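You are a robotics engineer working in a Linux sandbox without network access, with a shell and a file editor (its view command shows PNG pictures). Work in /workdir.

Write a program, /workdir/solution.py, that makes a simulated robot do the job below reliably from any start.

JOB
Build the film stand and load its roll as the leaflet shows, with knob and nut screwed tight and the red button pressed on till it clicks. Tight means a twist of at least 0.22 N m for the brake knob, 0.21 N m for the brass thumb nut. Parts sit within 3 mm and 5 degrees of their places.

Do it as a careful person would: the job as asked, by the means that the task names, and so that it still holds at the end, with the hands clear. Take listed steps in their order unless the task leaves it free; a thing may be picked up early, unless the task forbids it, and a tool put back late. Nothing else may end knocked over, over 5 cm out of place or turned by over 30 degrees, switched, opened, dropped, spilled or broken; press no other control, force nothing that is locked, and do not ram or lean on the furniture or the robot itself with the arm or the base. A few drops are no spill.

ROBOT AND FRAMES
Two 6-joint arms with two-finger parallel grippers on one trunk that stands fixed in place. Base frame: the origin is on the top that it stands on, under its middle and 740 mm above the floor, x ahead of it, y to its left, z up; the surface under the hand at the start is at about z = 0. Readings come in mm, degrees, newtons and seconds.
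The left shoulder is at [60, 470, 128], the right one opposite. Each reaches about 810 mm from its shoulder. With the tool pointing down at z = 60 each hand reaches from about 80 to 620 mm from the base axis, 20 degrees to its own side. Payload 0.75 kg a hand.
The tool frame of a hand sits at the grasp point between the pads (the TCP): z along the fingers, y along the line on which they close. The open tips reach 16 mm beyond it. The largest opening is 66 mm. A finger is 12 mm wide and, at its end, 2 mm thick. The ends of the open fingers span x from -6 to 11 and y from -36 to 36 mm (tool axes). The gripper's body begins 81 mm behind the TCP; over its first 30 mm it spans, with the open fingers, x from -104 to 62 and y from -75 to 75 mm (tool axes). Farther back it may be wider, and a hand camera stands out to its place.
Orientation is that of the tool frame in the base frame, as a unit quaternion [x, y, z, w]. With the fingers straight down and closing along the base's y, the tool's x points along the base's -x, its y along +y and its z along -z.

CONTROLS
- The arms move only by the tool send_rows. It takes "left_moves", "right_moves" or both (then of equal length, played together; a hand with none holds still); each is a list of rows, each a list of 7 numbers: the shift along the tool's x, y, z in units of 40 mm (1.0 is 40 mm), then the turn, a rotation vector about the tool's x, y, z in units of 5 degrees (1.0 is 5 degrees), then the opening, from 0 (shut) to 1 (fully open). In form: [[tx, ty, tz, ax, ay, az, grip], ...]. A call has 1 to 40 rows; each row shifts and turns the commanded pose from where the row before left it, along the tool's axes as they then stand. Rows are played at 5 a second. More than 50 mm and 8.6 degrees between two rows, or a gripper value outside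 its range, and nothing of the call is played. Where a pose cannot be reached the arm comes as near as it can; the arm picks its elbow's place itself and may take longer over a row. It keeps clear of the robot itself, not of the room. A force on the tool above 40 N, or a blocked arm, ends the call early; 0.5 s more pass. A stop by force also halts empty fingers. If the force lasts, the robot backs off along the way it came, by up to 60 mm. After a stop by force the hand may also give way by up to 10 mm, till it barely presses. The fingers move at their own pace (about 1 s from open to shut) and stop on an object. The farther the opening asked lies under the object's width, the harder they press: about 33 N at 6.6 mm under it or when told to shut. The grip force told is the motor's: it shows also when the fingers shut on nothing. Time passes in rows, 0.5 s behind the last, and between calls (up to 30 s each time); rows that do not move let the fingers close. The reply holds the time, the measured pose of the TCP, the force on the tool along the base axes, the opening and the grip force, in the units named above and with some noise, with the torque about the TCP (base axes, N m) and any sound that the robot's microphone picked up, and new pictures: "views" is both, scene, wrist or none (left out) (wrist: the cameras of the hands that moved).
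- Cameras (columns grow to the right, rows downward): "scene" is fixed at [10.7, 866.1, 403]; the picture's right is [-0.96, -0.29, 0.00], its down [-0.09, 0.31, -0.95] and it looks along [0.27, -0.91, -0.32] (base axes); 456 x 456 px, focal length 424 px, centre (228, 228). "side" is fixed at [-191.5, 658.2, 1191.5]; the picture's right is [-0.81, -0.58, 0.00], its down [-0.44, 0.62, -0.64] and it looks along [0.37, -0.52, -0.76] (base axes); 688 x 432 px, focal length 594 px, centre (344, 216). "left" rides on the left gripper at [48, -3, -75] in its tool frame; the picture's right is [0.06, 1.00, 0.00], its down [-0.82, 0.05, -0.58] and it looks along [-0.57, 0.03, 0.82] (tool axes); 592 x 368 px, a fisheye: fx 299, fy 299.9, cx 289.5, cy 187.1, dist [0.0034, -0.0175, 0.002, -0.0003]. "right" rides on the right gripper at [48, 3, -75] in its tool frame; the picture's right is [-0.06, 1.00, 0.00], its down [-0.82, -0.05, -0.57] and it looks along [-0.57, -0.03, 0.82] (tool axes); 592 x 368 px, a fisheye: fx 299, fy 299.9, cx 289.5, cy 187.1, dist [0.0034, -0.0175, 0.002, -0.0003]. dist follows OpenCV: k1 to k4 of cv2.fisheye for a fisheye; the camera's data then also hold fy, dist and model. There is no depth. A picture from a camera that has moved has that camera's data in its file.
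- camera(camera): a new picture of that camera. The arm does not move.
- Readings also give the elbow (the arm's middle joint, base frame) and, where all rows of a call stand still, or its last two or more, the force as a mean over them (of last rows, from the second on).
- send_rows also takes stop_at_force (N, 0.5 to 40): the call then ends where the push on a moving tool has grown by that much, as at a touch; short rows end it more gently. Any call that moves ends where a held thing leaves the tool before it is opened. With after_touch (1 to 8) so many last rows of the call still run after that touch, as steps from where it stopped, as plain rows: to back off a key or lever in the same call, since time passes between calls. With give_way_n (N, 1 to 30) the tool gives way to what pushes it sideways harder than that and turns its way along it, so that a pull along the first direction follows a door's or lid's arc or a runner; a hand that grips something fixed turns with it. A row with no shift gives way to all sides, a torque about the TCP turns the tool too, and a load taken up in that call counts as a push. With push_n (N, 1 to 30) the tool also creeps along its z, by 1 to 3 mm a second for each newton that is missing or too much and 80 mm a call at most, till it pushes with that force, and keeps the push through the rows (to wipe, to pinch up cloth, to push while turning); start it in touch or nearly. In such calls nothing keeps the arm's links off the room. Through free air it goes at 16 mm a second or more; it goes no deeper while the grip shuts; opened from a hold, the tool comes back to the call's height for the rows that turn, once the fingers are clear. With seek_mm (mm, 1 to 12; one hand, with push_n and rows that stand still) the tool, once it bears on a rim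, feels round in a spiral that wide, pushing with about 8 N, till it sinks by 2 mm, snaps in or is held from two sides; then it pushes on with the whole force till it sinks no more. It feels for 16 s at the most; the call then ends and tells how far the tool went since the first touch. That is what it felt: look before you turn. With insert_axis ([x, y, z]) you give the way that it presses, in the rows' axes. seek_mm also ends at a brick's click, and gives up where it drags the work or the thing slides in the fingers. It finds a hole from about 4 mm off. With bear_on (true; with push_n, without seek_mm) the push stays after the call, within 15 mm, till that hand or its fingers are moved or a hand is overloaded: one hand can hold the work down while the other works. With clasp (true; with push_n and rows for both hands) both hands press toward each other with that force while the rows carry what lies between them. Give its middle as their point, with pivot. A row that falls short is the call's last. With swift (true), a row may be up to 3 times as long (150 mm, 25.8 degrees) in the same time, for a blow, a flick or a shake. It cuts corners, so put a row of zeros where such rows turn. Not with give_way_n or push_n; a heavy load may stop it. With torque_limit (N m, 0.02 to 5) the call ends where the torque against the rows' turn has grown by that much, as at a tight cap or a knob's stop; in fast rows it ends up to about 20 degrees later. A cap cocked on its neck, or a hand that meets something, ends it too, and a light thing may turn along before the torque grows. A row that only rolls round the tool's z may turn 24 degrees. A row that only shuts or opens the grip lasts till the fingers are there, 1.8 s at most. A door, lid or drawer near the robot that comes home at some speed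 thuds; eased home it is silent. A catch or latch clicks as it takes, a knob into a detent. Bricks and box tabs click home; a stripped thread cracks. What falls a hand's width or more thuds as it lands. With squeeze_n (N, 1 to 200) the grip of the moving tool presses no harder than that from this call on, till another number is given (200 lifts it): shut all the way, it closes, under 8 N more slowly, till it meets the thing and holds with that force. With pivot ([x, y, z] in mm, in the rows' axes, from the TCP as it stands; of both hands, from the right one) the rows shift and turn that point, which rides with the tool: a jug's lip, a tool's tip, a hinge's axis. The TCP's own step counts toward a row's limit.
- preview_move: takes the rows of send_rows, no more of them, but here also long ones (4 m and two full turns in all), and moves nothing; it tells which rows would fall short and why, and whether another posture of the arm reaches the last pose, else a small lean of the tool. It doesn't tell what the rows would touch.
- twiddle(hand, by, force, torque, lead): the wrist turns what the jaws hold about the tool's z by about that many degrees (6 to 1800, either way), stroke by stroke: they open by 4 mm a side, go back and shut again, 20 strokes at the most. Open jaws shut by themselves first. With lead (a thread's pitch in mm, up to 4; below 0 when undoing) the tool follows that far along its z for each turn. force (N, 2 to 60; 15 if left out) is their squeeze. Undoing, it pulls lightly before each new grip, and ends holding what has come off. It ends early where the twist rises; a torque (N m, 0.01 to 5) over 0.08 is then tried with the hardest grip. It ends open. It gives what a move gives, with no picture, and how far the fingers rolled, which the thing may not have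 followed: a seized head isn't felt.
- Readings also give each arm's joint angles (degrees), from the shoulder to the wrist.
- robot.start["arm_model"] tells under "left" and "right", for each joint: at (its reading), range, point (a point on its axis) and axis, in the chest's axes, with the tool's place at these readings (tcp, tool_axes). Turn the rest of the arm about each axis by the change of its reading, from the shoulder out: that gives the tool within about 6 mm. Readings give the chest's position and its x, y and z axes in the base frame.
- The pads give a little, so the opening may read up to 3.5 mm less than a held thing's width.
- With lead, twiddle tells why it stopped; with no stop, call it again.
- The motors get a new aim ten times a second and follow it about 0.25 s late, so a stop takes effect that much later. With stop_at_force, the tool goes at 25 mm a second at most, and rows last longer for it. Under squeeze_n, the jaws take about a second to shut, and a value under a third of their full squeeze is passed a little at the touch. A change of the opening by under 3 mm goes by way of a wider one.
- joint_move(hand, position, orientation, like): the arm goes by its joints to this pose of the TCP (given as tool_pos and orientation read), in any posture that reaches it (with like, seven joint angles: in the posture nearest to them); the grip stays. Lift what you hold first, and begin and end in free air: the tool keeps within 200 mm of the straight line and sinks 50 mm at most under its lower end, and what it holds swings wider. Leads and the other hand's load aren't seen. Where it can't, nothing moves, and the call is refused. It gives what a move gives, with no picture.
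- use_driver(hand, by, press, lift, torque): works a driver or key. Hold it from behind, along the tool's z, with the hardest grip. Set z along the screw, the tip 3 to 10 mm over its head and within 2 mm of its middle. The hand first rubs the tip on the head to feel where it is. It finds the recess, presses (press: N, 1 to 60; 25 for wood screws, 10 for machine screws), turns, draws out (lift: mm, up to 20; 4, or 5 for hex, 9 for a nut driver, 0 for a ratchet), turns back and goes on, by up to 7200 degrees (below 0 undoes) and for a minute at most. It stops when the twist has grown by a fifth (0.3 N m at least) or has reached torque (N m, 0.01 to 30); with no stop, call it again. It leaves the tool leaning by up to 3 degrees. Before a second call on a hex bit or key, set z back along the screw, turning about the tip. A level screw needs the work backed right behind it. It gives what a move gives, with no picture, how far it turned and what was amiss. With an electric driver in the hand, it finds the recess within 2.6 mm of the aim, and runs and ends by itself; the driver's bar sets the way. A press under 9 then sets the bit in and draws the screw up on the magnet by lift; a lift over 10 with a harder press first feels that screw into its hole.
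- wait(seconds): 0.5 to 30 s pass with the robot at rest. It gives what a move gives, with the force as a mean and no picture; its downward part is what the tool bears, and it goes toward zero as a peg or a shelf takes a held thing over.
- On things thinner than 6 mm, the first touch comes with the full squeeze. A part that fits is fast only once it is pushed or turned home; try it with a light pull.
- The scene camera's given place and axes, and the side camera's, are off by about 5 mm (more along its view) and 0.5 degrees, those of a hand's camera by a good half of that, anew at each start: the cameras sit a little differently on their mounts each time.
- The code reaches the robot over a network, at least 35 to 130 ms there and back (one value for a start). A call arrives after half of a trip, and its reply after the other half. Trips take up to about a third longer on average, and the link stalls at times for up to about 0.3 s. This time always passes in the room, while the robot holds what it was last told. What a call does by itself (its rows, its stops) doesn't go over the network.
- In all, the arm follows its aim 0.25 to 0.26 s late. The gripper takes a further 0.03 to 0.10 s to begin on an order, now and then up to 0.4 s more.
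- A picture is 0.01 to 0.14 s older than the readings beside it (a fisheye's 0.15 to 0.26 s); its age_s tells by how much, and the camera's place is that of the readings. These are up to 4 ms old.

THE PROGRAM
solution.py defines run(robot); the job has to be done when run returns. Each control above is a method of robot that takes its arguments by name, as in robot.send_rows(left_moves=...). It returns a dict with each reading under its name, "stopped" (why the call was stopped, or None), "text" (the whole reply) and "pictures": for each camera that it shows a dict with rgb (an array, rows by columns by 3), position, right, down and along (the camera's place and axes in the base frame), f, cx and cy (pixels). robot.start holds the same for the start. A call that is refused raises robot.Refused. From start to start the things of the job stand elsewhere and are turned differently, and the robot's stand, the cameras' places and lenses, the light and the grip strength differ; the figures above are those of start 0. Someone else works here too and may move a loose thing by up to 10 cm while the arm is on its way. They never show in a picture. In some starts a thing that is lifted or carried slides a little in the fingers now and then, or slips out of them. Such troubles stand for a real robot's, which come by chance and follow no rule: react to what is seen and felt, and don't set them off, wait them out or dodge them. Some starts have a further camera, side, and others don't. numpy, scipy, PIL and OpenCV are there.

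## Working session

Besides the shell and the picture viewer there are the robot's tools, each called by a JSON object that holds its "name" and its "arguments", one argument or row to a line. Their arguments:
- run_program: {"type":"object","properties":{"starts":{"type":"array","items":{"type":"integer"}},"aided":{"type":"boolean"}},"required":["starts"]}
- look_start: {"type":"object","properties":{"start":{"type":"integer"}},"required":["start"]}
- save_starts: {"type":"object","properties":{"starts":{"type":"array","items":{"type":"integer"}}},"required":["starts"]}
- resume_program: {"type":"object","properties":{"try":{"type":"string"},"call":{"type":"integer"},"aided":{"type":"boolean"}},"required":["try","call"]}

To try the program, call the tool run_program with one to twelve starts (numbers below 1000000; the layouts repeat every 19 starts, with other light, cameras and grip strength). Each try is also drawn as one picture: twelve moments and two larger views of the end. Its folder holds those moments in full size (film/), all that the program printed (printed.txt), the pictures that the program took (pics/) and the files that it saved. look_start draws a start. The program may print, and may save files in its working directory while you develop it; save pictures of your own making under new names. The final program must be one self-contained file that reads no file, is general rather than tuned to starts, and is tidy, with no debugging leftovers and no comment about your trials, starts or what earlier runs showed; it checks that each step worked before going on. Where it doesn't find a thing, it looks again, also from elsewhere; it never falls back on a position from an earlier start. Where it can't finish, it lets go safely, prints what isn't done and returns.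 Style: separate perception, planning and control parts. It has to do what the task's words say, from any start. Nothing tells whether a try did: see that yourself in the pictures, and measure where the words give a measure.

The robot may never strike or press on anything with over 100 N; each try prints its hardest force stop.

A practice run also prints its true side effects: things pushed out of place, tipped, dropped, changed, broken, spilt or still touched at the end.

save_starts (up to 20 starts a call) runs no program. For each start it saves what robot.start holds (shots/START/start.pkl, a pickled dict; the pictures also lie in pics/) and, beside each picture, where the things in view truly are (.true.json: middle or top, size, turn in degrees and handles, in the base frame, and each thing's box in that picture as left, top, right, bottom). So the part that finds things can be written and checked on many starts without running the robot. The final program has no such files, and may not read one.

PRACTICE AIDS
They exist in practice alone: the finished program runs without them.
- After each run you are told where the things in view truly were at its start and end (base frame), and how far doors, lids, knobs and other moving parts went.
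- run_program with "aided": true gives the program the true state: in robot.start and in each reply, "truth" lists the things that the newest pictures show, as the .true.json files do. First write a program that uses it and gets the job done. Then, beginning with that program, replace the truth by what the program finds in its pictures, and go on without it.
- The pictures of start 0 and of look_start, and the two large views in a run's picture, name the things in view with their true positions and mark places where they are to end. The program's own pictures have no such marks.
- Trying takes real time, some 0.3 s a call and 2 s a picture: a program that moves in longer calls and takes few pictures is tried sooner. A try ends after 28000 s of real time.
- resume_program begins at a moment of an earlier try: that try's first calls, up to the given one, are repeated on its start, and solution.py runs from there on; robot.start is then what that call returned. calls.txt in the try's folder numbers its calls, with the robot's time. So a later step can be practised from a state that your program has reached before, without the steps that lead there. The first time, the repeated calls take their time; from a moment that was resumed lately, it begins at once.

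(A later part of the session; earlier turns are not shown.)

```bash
                return hand.glide(raised(hand.tool, 10))
        raise Trouble("it does not get tight")

    def stand_clear(self):
        """Put down whatever is held, and take the hands away."""
        if any(hand.load for hand in self.hands.values()):
            self.recover()
        for hand in self.hands.values():
            try:
                if hand.load:
                    self.release(hand)
                self.park(hand)
            except Trouble as trouble:
                print(f"The {hand.side} hand could not be parked: {trouble}")


def run(robot):
    job = Job(robot)
    try:
        job.build()
        print("The film stand is built and loaded.")
    except Trouble as trouble:
        print(f"Stopped: {trouble}. Not done:", ", ".join(part.name for part in PARTS if not job.is_done(part)))
    job.stand_clear()
E
sed -i 's/self\._joints_for(/self.joints_for(/g; s/def _joints_for(/def joints_for(/' src/f_control.py
cat > dev/harness.py <<'E'
import pickle,io,time,traceback,os,zlib
np.set_printoptions(precision=1,suppress=True,linewidth=190)
TN={'film roll':'bundling film roll','red button':'film catch button'}
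def tname(p): return TN.get(p.name,p.name)
LOG=open('trace.txt','w')
def say(*a): print(*a,file=LOG,flush=True)
class Spy:
    def __init__(s,robot): s._r=robot;s.start=robot.start;s.Refused=robot.Refused;s.n=0;s.truth={};s.f=open('log.pkl','wb');s.put('start',{},robot.start)
    def put(s,*e): pickle.dump(e,s.f);s.f.flush()
    def __getattr__(s,name):
        def f(**kw):
            r=getattr(s._r,name)(**kw);s.n+=1;s.put(name,kw,r)
            for t in r.get('truth') or []: s.truth[t['name']]=t
            if r.get('stopped') or r.get('heard'): say('   [%d %s stopped: %s heard: %s]'%(s.n,name,r['stopped'],r.get('heard')))
            return r
        return f
class P_(pickle.Pickler):
    def persistent_id(s,o):
        if isinstance(o,Part): return ('part',o.name)
        if isinstance(o,Spy): return ('robot',)
        if isinstance(o,type) and globals().get(o.__name__) is o and o.__module__==Part.__module__: return ('cls',o.__name__)
    def reducer_override(s,o):
        if not isinstance(o,type) and type(o).__module__==Part.__module__ and not isinstance(o,(Part,Spy)) and hasattr(o,'__dict__'):
            import copyreg
            return (copyreg._reconstructor,(type(o),object,None),{k:v for k,v in o.__dict__.items() if k!='_free_round'})
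        return NotImplemented
class U_(pickle.Unpickler):
    def persistent_load(s,k):
        return {'part':lambda:next(p for p in PARTS if p.name==k[1]),'robot':lambda:s.robot,'cls':lambda:globals()[k[1]]}[k[0]]()
def checkpoint(job,tag=''):
    n=job.link.robot.n;b=io.BytesIO();keep=[(c.lens,c.lens.sight) for c in job.vision.cameras.values()]
    for l,_ in keep: l.sight=None
    P_(b).dump(job);open('cp_%d.z'%n,'wb').write(zlib.compress(b.getvalue(),1))
    for l,v in keep: l.sight=v
    say('CP',n,tag,'t',job.link.reading['clock'],'cpu %.0f'%time.process_time(),time.strftime('%H:%M:%S'))
def restore(spy,run,n):
    u=U_(io.BytesIO(zlib.decompress(open('/workdir/runs/%s/cp_%d.z'%(run,n),'rb').read())));u.robot=spy;job=u.load();spy.n=n
    if 'clock' in spy.start: job.link.reading=spy.start
    JOB[0]=job;return job
def truth_of(part):
    t=JOB[0].link.robot.truth.get(tname(part));return t and (t['centre'],t['tilt'])
def note(r): return [l for l in r['text'].splitlines() if not l.startswith(('left','right','chest','clock'))]
JOB=[None]
def N(): return 'n%d'%JOB[0].link.robot.n
def trace(cls,name,show,before=None):
    raw=cls[name] if isinstance(cls,dict) else cls.__dict__[name];f=raw.__func__ if isinstance(raw,staticmethod) else raw
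    def g(*a,**k):
        if before: before(*a,**k)
        r=f(*a,**k);t=show(r,*a,**k) if show else None
        if t is not None: say('  ',name,N(),t)
        return r
    if isinstance(cls,dict): cls[name]=g
    else: setattr(cls,name,staticmethod(g) if isinstance(raw,staticmethod) else g)
def off(hand): return hand.held[:3,3]-apply(JOB[0].scene.stand,hand.load.part.place)
def F(hand): return np.array(hand.link.reading[hand.side+'_wrist_force'])
def where_(p,sc): return '%s %s t%.0f'%(p.name,p.middle(sc.loose[p]),angle_between(sc.loose[p][:3,2],UP)) if p in sc.loose else p.name+' MISSING'
def hold_(l): return 'b%.0f h%.0f'%(np.degrees(np.arctan2(l.pose[0,2],-l.pose[2,2])),apply(invert(l.pose),PAD_MIDDLE)[2])
trace(Job,'__init__',None,lambda s,r:JOB.__setitem__(0,s))
trace(Hand,'settle',lambda r,s,*a,**k:'miss %s'%r)
trace(Hand,'seek',lambda r,s,*a,**k:'%s %s'%(off(s),note(r)[:1]))
trace(Hand,'twist_on',lambda r,s,a:'%.2f q6 %.0f w %.1f z %.1f'%(r,s.joints[5],s.width,s.tool[2,3]-143))
trace(Job,'enter',lambda r,h,g:'%s off %s fit %.1f F %s'%(r,off(h),fit_height(h.load.part),F(h)))
trace(Handler,'release',None,lambda h:say('   release',N(),off(h),F(h)))
trace(Handler,'grip',lambda r,s,p:'w %.1f/%.1f miss %s'%(r.width,p.load.width,r.tool[:3,3]-p.tool[:3,3]))
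trace(Handler,'close_in',lambda r,s,p,plan:'%s %s true %s'%('ok' if r else 'REPLAN',where_(p,s.scene),truth_of(p)),lambda s,p,plan:say('   plan',plan.side,hold_(plan.load),'c%.1f'%plan.cost,'' if plan.stopover is None else 'STOP %s'%plan.stopover[:3,3]))
trace(globals(),'fit_load',lambda r,l,v,t,sc:'%.2f %s moved %s reg %s true %s'%(r[1],hold_(r[0]),difference(l.pose,r[0].pose),v.registered,truth_of(l.part)))
trace(globals(),'find_on_rod',lambda r,p,v,sc:'%s true %s'%(None if r is None else '%.1f'%(r[2,3]-p.place[2]),truth_of(p)))
trace(globals(),'find_parts',lambda r,ps,v,sc:'; '.join(where_(p,sc) for p in ps))
for step_ in ('advance','move_aside'): trace(Job,step_,None,lambda s,p,step_=step_:checkpoint(s,step_+' '+p.name))
trace(Job,'recover',None,lambda s:say('RECOVER',N(),traceback.format_exc().splitlines()[-1]))
real_run=run
def run(robot):
    spy=Spy(robot)
    try: experiment(spy) if 'experiment' in globals() else real_run(spy)
    except Exception: print(traceback.format_exc()[-1200:]);say(traceback.format_exc())
    import resource;say('END',N(),'cpu %.0f'%time.process_time(),'MB',resource.getrusage(0).ru_maxrss//1024,time.strftime('%H:%M:%S'))
E
echo "" > dev/none.py; python3 build.py dev/none.py; python3 -m pyflakes solution.py 2>/dev/null | head; python3 tmp/t21.py 0 2 8 13 > tmp/o1.txt 2>&1 & python3 tmp/t21.py 3 7 18 6 > tmp/o2.txt 2>&1; wait; cat tmp/o1.txt tmp/o2.txt
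```

```text
2170 lines
0 [403.   0.] disc: l c4.2 b-24 h12 d24 17s | colla: r c2.8 b-12 h12 d27 13s | plug: l c2.9 b-12 h20 d12 | roll: r c3.6 b48 h34 d0 11s | plug: r c3.2 b-36 h24 d3 10s | rolle: l c3.6 b-36 h82 d0 11s | bar: r c2.6 b-24 h12 d0 | knob: l c1.8 b-12 h14 d0 | nut: r c1.9 b-12 h11 d0 | butto: l c2.9 b36 h12 d0 16s 84s
2 [353. -50.] disc: l c3.9 b-12 h5 d36 21s | colla: r c2.1 b0 h12 d33 8s | plug: l c3.3 b-12 h20 d12 4s | roll: r c1.4 b-12 h43 d0 | plug: r c3.8 b48 h17 d9 8s | rolle: r c0.4 b0 h49 d0 | bar: r c1.5 b0 h10 d0 | knob: l c1.6 b-12 h11 d0 | nut: r c1.2 b0 h10 d0 | butto: l c3.5 b36 h12 d0 9s 54s
8 [353.   0.] disc: l c4.4 b-24 h12 d24 16s | colla: r c3.0 b-12 h12 d27 20s | plug: l c2.6 b0 h18 d18 8s | roll: l c1.8 b-36 h43 d0 17s | plug: r c2.7 b-24 h24 d3 12s | rolle: l c2.4 b-24 h71 d0 7s | bar: r c2.7 b-24 h10 d0 | knob: l c1.1 b0 h11 d0 | nut: r c2.6 b12 h14 d0 13s | butto: NONE 36s 130s
13 [403.   0.] disc: l c3.9 b-24 h12 d24 10s | colla: r c2.8 b-12 h12 d27 7s | plug: l c2.9 b-12 h20 d12 | roll: r c3.2 b48 h43 d0 10s | plug: r c3.5 b36 h15 d12 21s | rolle: l c4.6 b-60 h49 d0 4s | bar: l c3.0 b-24 h12 d0 | knob: l c4.8 b-60 h12 d0 | nut: r c1.8 b-12 h11 d0 | butto: r c3.0 b-24 h11 d0 7s 66s
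3 [353.   0.] disc: l c3.5 b0 h10 d33 12s | colla: r c2.5 b0 h12 d33 14s | plug: l c3.3 b-24 h20 d6 6s | roll: r c2.3 b-24 h62 d0 7s | plug: r c2.6 b-24 h21 d6 7s | rolle: l c2.5 b-24 h71 d0 6s | bar: l c2.2 b-12 h5 d0 | knob: l c1.1 b0 h11 d0 | nut: l c2.7 b-24 h14 d0 5s | butto: l c5.9 b-48 h17 d0 20s 80s
7 [403.   0.] disc: l c4.2 b-24 h12 d24 12s | colla: r c2.9 b-12 h12 d27 15s | plug: l c3.1 b-12 h20 d12 | roll: r c4.3 b36 h71 d0 22s | plug: l c2.0 b-12 h12 d12 10s | rolle: r c1.8 b-24 h49 d0 9s | bar: r c2.8 b-24 h12 d0 | knob: l c1.8 b-12 h14 d0 | nut: r c2.1 b-12 h14 d0 5s | butto: r c1.7 b-24 h11 d0 12s 88s
18 [403.   0.] disc: l c3.9 b-24 h9 d27 26s | colla: r c2.7 b-12 h12 d27 16s | plug: l c2.9 b-12 h20 d12 4s | roll: r c4.2 b-48 h43 d0 17s | plug: r c3.3 b-24 h12 d15 10s | rolle: r c1.4 b-12 h49 d0 | bar: l c2.6 b-24 h12 d0 | knob: l c5.3 b-48 h26 d0 | nut: r c2.0 b-12 h11 d0 | butto: l c2.8 b36 h12 d0 6s 85s
6 [303.   0.] disc: l c3.3 b0 h10 d33 4s | colla: r c2.4 b0 h12 d33 7s | plug: l c2.1 b0 h18 d18 | roll: l c0.7 b-12 h43 d0 5s | plug: r c3.0 b24 h22 d3 24s | rolle: l c2.1 b-24 h60 d0 11s | bar: l c2.6 b-24 h10 d0 | knob: l c0.8 b0 h11 d0 | nut: r c1.3 b0 h10 d0 | butto: l c2.6 b36 h12 d0 21s 77s
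```

```bash
cd /workdir && ls && wc -l src/*.py dev/*.py && cat src/a_geometry.py src/b_models.py
```

```text
bak
build.py
dev
kin0.py
pics
runs
shots
solution.py
src
start0
tmp
tools_m.py
   116 src/a_geometry.py
   454 src/b_models.py
   305 src/c_percept.py
   347 src/d_scene.py
   301 src/e_plan.py
   179 src/f_control.py
   389 src/g_job.py
    25 dev/cam.py
    32 dev/e1.py
    20 dev/e2.py
    16 dev/e3.py
    18 dev/e4.py
    15 dev/e5.py
    32 dev/exp_common.py
    40 dev/fit0.py
    76 dev/harness.py
    32 dev/kin.py
    14 dev/layouts.py
    51 dev/lib.py
     1 dev/none.py
  2463 total
"""Build the film stand and load its roll, in the order of the leaflet.

The file has five parts: geometry, models of the things, perception, planning and control,
followed by the job itself. Lengths are in mm and angles in degrees. A pose is a 4 x 4 matrix.
"""
import copy
import functools
import itertools
from dataclasses import dataclass, replace

import cv2
import numpy as np
from scipy.spatial.transform import Rotation

HANDS = ("left", "right")
UP = np.array([0.0, 0.0, 1.0])


class Trouble(Exception):
    """A step did not work out."""


# ======================================================================================
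# Geometry
# ======================================================================================

def unit(v):
    v = np.asarray(v, float)
    return v / np.maximum(np.linalg.norm(v, axis=-1, keepdims=True), 1e-9)


def cross(a, b):
    """The cross product along the last axis; quicker than numpy's for small arrays."""
    a, b = np.asarray(a), np.asarray(b)
    return a[..., [1, 2, 0]] * b[..., [2, 0, 1]] - a[..., [2, 0, 1]] * b[..., [1, 2, 0]]


def turn(vector):
    """Rotation matrix of a rotation vector."""
    return cv2.Rodrigues(np.radians(np.asarray(vector, float)))[0]


def turn_vector(matrix):
    return Rotation.from_matrix(matrix).as_rotvec(degrees=True)


def about_y(angle):
    c, s = np.cos(np.radians(angle)), np.sin(np.radians(angle))
    return np.array([[c, 0, s], [0, 1, 0], [-s, 0, c]])


def about_z(angle):
    c, s = np.cos(np.radians(angle)), np.sin(np.radians(angle))
    return np.array([[c, -s, 0], [s, c, 0], [0, 0, 1]])


def angle_between(a, b):
    return float(np.degrees(np.arccos(np.clip(unit(a) @ unit(b), -1, 1))))


def swing(a, b):
    """The least rotation that takes direction a to direction b."""
    axis = cross(a, b)
    if np.linalg.norm(axis) < 1e-9:
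        axis = cross(a, [0.6, 0.8, 0.1])
    return turn(unit(axis) * angle_between(a, b))


def pose(position=(0, 0, 0), rotation=None):
    result = np.eye(4)
    result[:3, 3] = position
    if rotation is not None:
        result[:3, :3] = rotation
    return result


def invert(p):
    return pose(-p[:3, :3].T @ p[:3, 3], p[:3, :3].T)


def apply(p, points):
    return np.asarray(points, float) @ p[:3, :3].T + p[:3, 3]


def shifted(p, vector):
    """The pose moved along the base axes."""
    return pose(vector) @ p


def raised(p, height):
    return shifted(p, UP * height)


def step(six):
    """Pose of a shift and a rotation vector."""
    return pose(six[:3], turn(six[3:]))


def difference(a, b):
    """Shift and rotation vector that lead from pose a to pose b, in the axes of a."""
    d = invert(a) @ b
    return np.r_[d[:3, 3], turn_vector(d[:3, :3])]


def between(a, b, share):
    return a @ step(difference(a, b) * share)


def distance(a, b):
    return float(np.linalg.norm(a[:3, 3] - b[:3, 3]))


def turned_about(p, point, rotation):
    """The pose turned about a point, both given in the base frame."""
    return pose(point, rotation) @ pose(-np.asarray(point, float)) @ p


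# ======================================================================================
# Models: solids, the parts, the stand, the arm and its gripper
# ======================================================================================

@dataclass
class Outline:
    """Points on the edges of a solid. On its silhouette, tangent x sight line points inward."""
    points: np.ndarray
    tangents: np.ndarray
    silhouette: np.ndarray

    def __len__(self):
        return len(self.points)

    def __getitem__(self, keep):
        return Outline(self.points[keep], self.tangents[keep], self.silhouette[keep])

    def moved(self, p):
        return Outline(apply(p, self.points), self.tangents @ p[:3, :3].T, self.silhouette)

    @staticmethod
    def join(outlines):
        return Outline(*(np.concatenate([getattr(o, name) for o in outlines])
                         for name in ("points", "tangents", "silhouette")))


def visible_edges(points, tangents, first, second, convex, eye):
    """Those edge points that show from the eye, given the normals of the two faces at each."""
    sight = eye - points
    facing_first, facing_second = (first * sight).sum(1) > 0, (second * sight).sum(1) > 0
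    silhouette = facing_first != facing_second
    keep = (facing_first & facing_second) | (silhouette & convex)
    side = np.where((cross(sight, tangents) * (first + second)).sum(1) > 0, -1, 1)
    return Outline(points, tangents * side[:, None], silhouette)[keep]


def spread(start, end, spacing):
    """Evenly spaced points on a line, and its direction at each."""
    start, end = np.asarray(start, float), np.asarray(end, float)
    count = max(1, round(np.linalg.norm(end - start) / spacing))
    shares = (np.arange(count) + 0.5) / count
    return start + shares[:, None] * (end - start), np.tile(unit(end - start), (count, 1))


class Lathe:
    """A turned solid, given by its (radius, height) profile from the bottom up the outside.

    Radii beyond `lobed_from` are those of a six-lobed star with grooves `groove` deep.
    """

    def __init__(self, profile, at=(0, 0), groove=0.0, lobed_from=np.inf, spacing=2.5):
        self.at = np.array([*at, 0.0])
        self.spacing, self.groove, self.lobed_from = spacing, groove, lobed_from
        corners = np.array(profile, float)
        runs = unit(np.roll(corners, -1, 0) - corners)
        self.walls = [(a, b) for a, b in zip(corners, np.roll(corners, -1, 0))
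                      if b[1] > a[1] and min(a[0], b[0]) > 0]
        self.slabs = np.array([(a[1], b[1], min(a[0], b[0]), max(a[0], b[0])) for a, b in self.walls])
        rings = [self._ring(corner, before, after)
                 for corner, before, after in zip(corners, np.roll(runs, 1, 0), runs)
                 if corner[0] > 0 and before @ after < 0.97]
        self.rings = [np.concatenate(column) for column in zip(*rings)]
        self.mantles = [self._mantle(a, b) for a, b in self.walls if b[1] - a[1] > 2.5]

    def _rim(self, radius, angles):
        """Points and outward normals of the cross-section with that (greatest) radius."""
        depth = self.groove if radius > self.lobed_from else 0.0
        reach, slope = radius - depth * (1 - np.cos(6 * angles)) / 2, -3 * depth * np.sin(6 * angles)
        outward = np.c_[np.cos(angles), np.sin(angles), 0 * angles]
        around = cross(UP, outward)
        return outward * reach[:, None], unit(outward * reach[:, None] - around * slope[:, None])

    def _ring(self, corner, before, after):
        count = max(12, round(2 * np.pi * corner[0] / self.spacing))
        points, outward = self._rim(corner[0], np.arange(count) * 2 * np.pi / count)
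        first, second = (outward * run[1] - UP * run[0] for run in (before, after))
        convex = np.full(count, before[0] * after[1] - before[1] * after[0] > 0)
        return points + UP * corner[1], cross(UP, outward), first, second, convex

    def _mantle(self, low, high):
        angles = np.radians(np.arange(0, 361, 2.0))
        (bottom, outward), (top, _) = self._rim(low[0], angles), self._rim(high[0], angles)
        count = round((high[1] - low[1]) / self.spacing)
        normals = outward * (high[1] - low[1]) - UP * (high[0] - low[0])
        return bottom + UP * low[1], top + UP * high[1], normals, (np.arange(count)[:, None] + 0.5) / count

    def outline(self, eye):
        eye = eye - self.at
        pieces = [visible_edges(*self.rings, eye)]
        for low, high, normals, shares in self.mantles:
            facing = (normals * (eye - low)).sum(1)
            for k in np.flatnonzero(facing[:-1] * facing[1:] < 0):
                rise = high[k] - low[k]
                pieces.append(Outline(low[k] + shares * rise, np.sign(facing[k]) * unit(rise) + 0 * shares,
                                      np.ones(len(shares), bool)))
        return Outline.join(pieces).moved(pose(self.at))

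    def hides(self, points, eye, margin):
        """Which points lie behind the solid, grown by the margin, as seen from the eye."""
        start, sight = points - self.at, eye - points
        low, high, inner, outer = self.slabs.T
        radius = outer if margin > 0 else inner - self.groove * (inner > self.lobed_from)
        climb = np.where(abs(sight[:, 2:]) < 1e-9, 1e-9, sight[:, 2:])
        ends = (low - margin - start[:, 2:]) / climb, (high + margin - start[:, 2:]) / climb
        enter, leave = np.maximum(np.minimum(*ends), 0), np.minimum(np.maximum(*ends), 1)
        nearest = -(start * sight)[:, :2].sum(1) / np.maximum((sight[:, :2] ** 2).sum(1), 1e-9)
        share = np.clip(nearest[:, None], enter, np.maximum(enter, leave))
        off_axis = np.hypot(start[:, :1] + share * sight[:, :1], start[:, 1:2] + share * sight[:, 1:2])
        return ((leave > enter) & (off_axis < radius + margin)).any(1)

    def gap(self, points):
        """Distance of points from the solid; its bores count as filled."""
        local = points - self.at
        low, high, _, outer = self.slabs.T
        sideways = np.hypot(local[..., :1], local[..., 1:2]) - outer
        lengthwise = np.maximum(low - local[..., 2:], local[..., 2:] - high)
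        outside = np.hypot(np.maximum(sideways, 0), np.maximum(lengthwise, 0))
        return (outside + np.minimum(np.maximum(sideways, lengthwise), 0)).min(-1)

    def skin(self):
        """Points that cover the outer walls."""
        angles = np.radians(np.arange(0, 360, 15.0))
        levels = [corner for a, b in self.walls for corner in np.linspace(a, b, 2 + int((b[1] - a[1]) / 8))]
        return np.concatenate([self._rim(r, angles)[0] + UP * z for r, z in levels]) + self.at


class Block:
    """A box between two corners, with round holes (x, y, radius) through it from the top."""

    def __init__(self, low, high, holes=(), spacing=2.5):
        self.middle, self.half = (np.add(low, high)) / 2, np.subtract(high, low) / 2
        self.spacing, pieces, axes = spacing, [], np.eye(3)
        for k, (s, t) in itertools.product(range(3), itertools.product((-1, 1), repeat=2)):
            first, second = s * axes[k - 1], t * axes[k - 2]
            middle = self.middle + (first + second) * self.half
            points, tangents = spread(middle - axes[k] * self.half, middle + axes[k] * self.half, spacing)
            pieces.append((points, tangents, points * 0 + first, points * 0 + second))
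        angles = np.radians(np.arange(0, 360, 22.5))
        outward = np.c_[np.cos(angles), np.sin(angles), 0 * angles]
        for (x, y, radius), s in itertools.product(holes, (-1, 1)):
            points = outward * radius + [x, y, self.middle[2] + s * self.half[2]]
            pieces.append((points, cross(UP, outward), outward * 0 + s * UP, outward * 0 + s * UP))
        self.edges = [np.concatenate(column) for column in zip(*pieces)]

    def outline(self, eye):
        return visible_edges(*self.edges, True, eye)

    def hides(self, points, eye, margin):
        start, sight = points - self.middle, eye - points
        sight = np.where(abs(sight) < 1e-9, 1e-9, sight)
        ends = (-self.half - margin - start) / sight, (self.half + margin - start) / sight
        return np.minimum(np.maximum(*ends).min(1), 1) > np.maximum(np.minimum(*ends).max(1), 0)

    def gap(self, points):
        beyond = abs(points - self.middle) - self.half
        return np.linalg.norm(np.maximum(beyond, 0), axis=-1) + np.minimum(beyond.max(-1), 0)

    def skin(self):
        return self.edges[0][::2]


class Slab(Block):
    """A flat block that is known by the border of its top; where its sides look like the top, by the far border."""

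    def __init__(self, low, high, spacing, sides_alike):
        super().__init__(low, high, spacing=spacing)
        self.sides_alike = sides_alike

    def outline(self, eye):
        edges = super().outline(eye)
        on_top = edges.points[:, 2] > self.middle[2] + self.half[2] - 1e-6
        edges = edges[on_top & (edges.silhouette | (not self.sides_alike))]
        return Outline(edges.points, edges.tangents, np.ones(len(edges), bool))

    def hides(self, points, eye, margin):
        return super().hides(points, eye, margin) & (margin > 0)


@dataclass(frozen=True)
class Colour:
    """Mean and spread of log red over green, log blue over green and log brightness.

    Colours are measured against the grey of the board.
    """
    mean: tuple
    spread: tuple

    def likeness(self, tints):
        off = (tints - np.float32(self.mean)) / np.float32(self.spread)
        return 1 / (1 + ((off * off).sum(-1) / 6) ** 3)


@dataclass
class Body:
    """A solid at a pose."""
    solid: object
    pose: np.ndarray
    colour: Colour = None

    def moved(self, p):
        return Body(self.solid, p @ self.pose, self.colour)

    def outline(self, eye):
        local_eye = apply(invert(self.pose), eye)
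        edges = self.solid.outline(local_eye)
        edges = edges[~self.solid.hides(edges.points, local_eye, -0.3)]
        backed = self.solid.hides(edges.points, 2 * edges.points - local_eye, -0.3)
        return Outline(edges.points, edges.tangents, edges.silhouette & ~backed).moved(self.pose)

    def hides(self, points, eye, margin):
        back = invert(self.pose)
        return self.solid.hides(apply(back, points), apply(back, eye), margin)

    def gap(self, points):
        return self.solid.gap(apply(invert(self.pose), points))

    def skin(self):
        return apply(self.pose, self.solid.skin())


def tube(bore, outer, height):
    return Lathe([(bore, 0), (outer, 0), (outer, height), (bore, height)])


def rod(at, shoulder, top):
    """A rod on the plate: 8 mm thick at its end, and 14 mm thick up to its shoulder if it has one."""
    foot = [(7, PLATE_TOP), (7, shoulder - 1), (6, shoulder), (4, shoulder)] if shoulder else [(4, PLATE_TOP)]
    return Lathe([(0, PLATE_TOP), *foot, (4, top - 1), (3, top), (0, top)], at=at)


# The stand's frame lies on the table under the middle of its plate; x points away from the robot.
BOARD_TOP, PLATE_TOP = 12.0, 26.0
GREY = Colour((0.0, 0.0, 0.0), (0.035, 0.045, 0.4))
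GREEN = Colour((-0.47, -0.28, -0.45), (0.11, 0.11, 0.4))
BOARD = Slab((-170, -330, 0), (130, 330, BOARD_TOP), 8, sides_alike=False)
PLATE = Slab((-59.7, -94.7, BOARD_TOP), (59.7, 94.7, PLATE_TOP), 4, sides_alike=True)
SPINDLE = rod((0, 40), None, 151.2)
POST = rod((0, -40), 133, 151.2)
STUD = rod((-40, -75), 52.5, 61.5)
PEG = Lathe([(0, BOARD_TOP), (6, BOARD_TOP), (6, 26), (0, 26)], at=(60, 170))
WHITE = Colour((0.05, -0.07, 0.5), (0.07, 0.08, 0.4))
LEAFLET = Slab((0, -210, -80), (300, 210, 0), 10, sides_alike=False)
LEAFLET_BEHIND_STAND = pose((145, 0, 5), about_y(-60))
# The bench has a wall behind it, a rack on its right and a shelf above it.
WALLS = [Block((350, -700, 0), (450, 700, 900), spacing=100), Block((-700, -700, 0), (450, -608, 900), spacing=100),
         Block((0, -700, 690), (450, 700, 900), spacing=100)]
# What the robot itself has standing on the bench, in the base frame.
MAST = Lathe([(0, 0), (62, 0), (62, 45), (45, 45), (45, 700), (0, 700)])
PEDESTALS = [Lathe([(0, 0), (105, 0), (105, 20), (60, 20), (60, 140), (0, 140)], at=(60, y)) for y in (470, -470)]


@dataclass(eq=False)
class Part:
    """A part in its own frame: z runs up from its underside, as it is to sit on the stand."""
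    name: str
    solid: object
    colour: Colour
    place: tuple            # where the frame's origin belongs, in the stand's frame
    band: tuple             # the heights between which the pads take it
    width: float            # its width there
    reversible: bool = False
    period: float = 0.0     # it looks alike after this turn about z; 0 for any turn
    torque: float = 0.0     # the twist at which it is tight, in N m, if it is screwed on

    def skin(self):
        return self.solid.skin()

    @property
    def height(self):
        return self.skin[:, 2].max()

    @property
    def radius(self):
        return np.linalg.norm(self.skin[:, :2], axis=1).max()

    @property
    def to_middle(self):
        return pose(UP * self.height / 2)

    def at(self, where):
        return Body(self.solid, where, self.colour)

    def middle(self, where):
        return apply(where, UP * self.height / 2)


ORANGE = Colour((0.85, -0.9, -0.2), (0.15, 0.3, 0.4))
DISC = Part("brake disc", tube(4.5, 22, 8), Colour((0.58, -0.32, -0.5), (0.07, 0.09, 0.5)),
            (0, 40, 26), (0, 8), 44, reversible=True)
COLLAR = Part("collar", tube(7.5, 12, 16), Colour((0.05, -0.07, 0.25), (0.06, 0.07, 0.5)),
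              (0, -40, 26), (0, 16), 24, reversible=True)
LOWER_PLUG = Part("lower core plug",
                  Lathe([(4.5, 0), (28, 0), (28, 8), (18.7, 8), (18.7, 19), (15.5, 23), (4.5, 23)]),
                  Colour((0.01, 0.02, -1.15), (0.07, 0.07, 0.25)), (0, 40, 34), (8, 19), 37.4)
ROLL = Part("film roll",
            Lathe([(19, 0), (22, 0), (22, 2.4), (28.8, 2.4), (28.8, 77.6), (22, 77.6), (22, 80), (19, 80)]),
            Colour((0.06, -0.04, 0.2), (0.07, 0.08, 0.4)), (0, 40, 42), (3, 77), 57.6, reversible=True)
UPPER_PLUG = Part("upper core plug",
                  Lathe([(4.4, 0), (15.5, 0), (18.7, 4), (18.7, 15), (28, 15), (28, 25), (4.4, 25)]),
                  ORANGE, (0, 40, 107), (15, 25), 56)
ROLLER = Part("guide roller", tube(7.5, 14, 88), Colour((-0.3, 0.88, -0.7), (0.18, 0.2, 0.45)),
              (0, -40, 42), (0, 88), 28, reversible=True)
BAR = Part("bridge bar", Block((-14, -58, 0), (14, 58, 10), holes=[(0, 40, 4.6), (0, -40, 4.6)]),
           Colour((0.06, -0.03, 0.2), (0.07, 0.08, 0.7)), (0, 0, 133), (0, 10), 28, reversible=True, period=180)
KNOB = Part("brake knob",
            Lathe([(4.2, 0), (9, 0), (9, 8), (22.3, 8), (22.3, 22), (0, 22)], groove=4, lobed_from=15),
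            ORANGE, (0, 40, 143), (8, 22), 37, period=60, torque=0.22)
NUT = Part("brass thumb nut", Lathe([(4.2, 0), (8, 0), (8, 5), (14.7, 5), (14.7, 16), (4.2, 16)]),
           Colour((0.33, -0.95, -0.6), (0.1, 0.2, 0.55)), (0, -40, 143), (5, 16), 29.4, torque=0.21)
BUTTON = Part("red button", Lathe([(4, 0), (11, 0), (11, 14), (8, 15.5), (4, 16.6), (0, 17)]),
              Colour((1.35, -0.11, -0.7), (0.2, 0.1, 0.45)), (-40, -75, 52.5), (0, 14), 22)
PARTS = (DISC, COLLAR, LOWER_PLUG, ROLL, UPPER_PLUG, ROLLER, BAR, KNOB, NUT, BUTTON)
SLIDING_PARTS = (DISC, COLLAR, LOWER_PLUG, UPPER_PLUG)
FASTENERS = (KNOB, NUT, BUTTON)
THREAD_LENGTH = 5.7


def entry_height(part):
    """How far above its place a part has to be to pass over the end of its rod."""
    return (STUD if part is BUTTON else SPINDLE).slabs[:, 1].max() - part.place[2]


def fit_height(part):
    """How far above its place a part comes to a close fit: at its rod's end, the post's shoulder or the plug's cone."""
    if part is ROLL:
        return LOWER_PLUG.place[2] + LOWER_PLUG.height - part.place[2]
    return BAR.place[2] - part.place[2] if part in (COLLAR, ROLLER) else entry_height(part)


@dataclass
class Load:
    """A part in the fingers: its pose in the tool's frame, and its width between the pads."""
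    part: Part
    pose: np.ndarray
    width: float

    def body(self, tool):
        return self.part.at(tool @ self.pose)

    def tool_for(self, where):
        return where @ invert(self.pose)

    def opening(self, play):
        return min(FULL_OPENING, round(self.width + 2 * play))


def read_pose(reading, hand):
    return pose(reading[f"{hand}_tool_pos"], Rotation.from_quat(reading[f"{hand}_orientation"]).as_matrix())


class Arm:
    """The kinematics of one arm. Joint angles are counted as those of the right arm."""
    UPPER_ARM, FOREARM, HAND = np.array([59.55, 0, 300]), 300.0, 199.7
    LOW, HIGH = np.array([-170, -100, 20, -165, 12, -168]), np.array([170, 68, 165, 165, 122, 168])

    def __init__(self, hand, start):
        self.hand = hand
        self.shoulder = np.add(start["chest position"], start["arm_model"][hand]["point"][1]).round()
        self.signs = np.array([-1, 1, 1, -1, 1, -1]) if hand == "left" else np.ones(6)

    def joints_of(self, reading):
        """The joint angles in a reading; from the tool's pose where it tells them, which it does more finely."""
        coarse = np.delete(reading[f"{self.hand}_joint angles"], 2) * self.signs
        fine = self.inverse(read_pose(reading, self.hand))
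        return fine if fine is not None and abs(fine - coarse).max() < 1.5 else coarse

    def as_read(self, joints):
        return np.insert(joints * self.signs, 2, 0).tolist()

    def links(self, q):
        """Poses of the upper arm, the forearm, the wrist and the tool."""
        upper = pose(self.shoulder, about_z(q[0]) @ about_y(q[1]))
        fore = upper @ pose(self.UPPER_ARM, about_y(q[2]))
        wrist = fore @ pose(UP * self.FOREARM, about_z(q[3]) @ about_y(q[4]))
        return upper, fore, wrist, wrist @ pose(UP * self.HAND, about_z(q[5]))

    def forward(self, q):
        return self.links(q)[3]

    def inverse(self, tool):
        """Joint angles for a tool pose, elbow up; None if it is out of reach."""
        wrist = tool[:3, 3] - tool[:3, 2] * self.HAND - self.shoulder
        a, b = np.linalg.norm(self.UPPER_ARM), self.FOREARM
        cosine = (wrist @ wrist - a * a - b * b) / (2 * a * b)
        if abs(cosine) > 1:
            return None
        bend, crank = np.arccos(cosine), np.arctan2(self.UPPER_ARM[0], self.UPPER_ARM[2])
        lean = np.arctan2(np.hypot(*wrist[:2]), wrist[2]) - np.arctan2(b * np.sin(bend), a + b * cosine)
        q = np.degrees([np.arctan2(wrist[1], wrist[0]), lean - crank, bend + crank])
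        m = (about_z(q[0]) @ about_y(q[1] + q[2])).T @ tool[:3, :3]
        return np.r_[q, np.degrees([np.arctan2(m[1, 2], m[0, 2]), np.arccos(np.clip(m[2, 2], -1, 1)),
                                    np.arctan2(m[2, 1], -m[2, 0])])]

    def allows(self, q):
        return q is not None and bool(((q > self.LOW) & (q < self.HIGH)).all())

    def weight_torques(self, q, borne=0.0):
        """Torque about each joint, in N m, of the arm's own weight, less the newtons that are borne under the tool."""
        upper, fore, wrist, tool = self.links(q)
        masses = [(1, 0.8, apply(upper, (20, 0, 206))), (2, 0.32, apply(fore, (0, 0, 105))),
                  (3, 0.41, apply(fore, (0, 0, 251))), (4, 0.12, apply(wrist, (0, 0, 45))),
                  (5, 0.6, apply(tool, (-12, 0, -90))), (5, -borne / 9.81, apply(tool, PAD_MIDDLE))]
        joints = [(upper, UP), (upper, upper[:3, 1]), (fore, fore[:3, 1]),
                  (wrist, fore[:3, 2]), (wrist, wrist[:3, 1]), (wrist, tool[:3, 2])]
        torques = np.zeros(6)
        for j, (link, axis) in enumerate(joints):
            x, y, _ = sum(mass * (centre - link[:3, 3]) for carrier, mass, centre in masses if carrier >= j)
            torques[j] = 9.81e-3 * (x * axis[1] - y * axis[0])
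        return torques


# The gripper in its tool frame. A finger's y is counted outward from its pad.
FULL_OPENING, FINGER_TIP = 66.0, 16.5
PAD_MIDDLE = np.array([4.5, 0, 8])
FINGERS_DOWN = np.diag([-1.0, 1.0, -1.0])
FINGER_BORDER = np.array([(-26.9, 7.5, -52.7), (-1.4, 0.33, 16.9), (11.15, 0.35, 16.85),
                          (9.5, 1.73, 14.2), (20.0, 25.45, -39.1)])
FINGER_SECTIONS = np.array([(-81, -28, 32, 42), (-45, -28, 32, 42), (-26, -17, 17.5, 20), (-12, -12, 15.5, 13),
                            (0, -7, 14, 7.7), (FINGER_TIP, -1.5, 11, 2)])
HOUSING = [((-62, -75, -111), (62, 75, -81)), ((34, -22, -100), (66, 22, -68)),
           ((-104, -25, -125), (-62, 25, -81)), ((-60, -45, -200), (45, 45, -111))]


def on_side(side, position, yaw=0.0, pitch=0.0):
    """A tool pose given for the left hand, mirrored for the right one."""
    sign = 1 if side == "left" else -1
    return pose(np.multiply(position, [1, sign, 1]), about_z(sign * yaw) @ about_y(-pitch) @ FINGERS_DOWN)


def finger_section(z):
    """Least x, greatest x and thickness of a finger at that z."""
    return [np.interp(z, FINGER_SECTIONS[:, 0], FINGER_SECTIONS[:, k]) for k in (1, 2, 3)]


def box_surface(low, high, spacing):
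    """Points on the faces of a box; on its border, if it is flat."""
    ticks = [np.linspace(a, b, 1 + int(np.ceil((b - a) / spacing))) for a, b in zip(low, high)]
    points = np.stack(np.meshgrid(*ticks), -1).reshape(-1, 3)
    return points[(((points == low) | (points == high)) & np.less(low, high)).any(1)]


@functools.cache
def gripper_surface(opening):
    """Points on the gripper, and the room that each has to keep: the more, the farther from the tips."""
    layers = []
    for z in (FINGER_TIP, 12, 6, 0, -6, -12, -19, -26, -35, -45, -57, -69):
        back, front, thickness = finger_section(z)
        layers.append(box_surface((back, opening / 2, z), (front, opening / 2 + thickness, z), 6.5 - z / 12))
    finger = np.concatenate(layers)
    points = np.concatenate([finger, finger * [1, -1, 1], *(box_surface(*box, 14 if box[0][2] > -150 else 24)
                                                            for box in HOUSING)])
    return points, 1 + 0.055 * (FINGER_TIP - points[:, 2])
```

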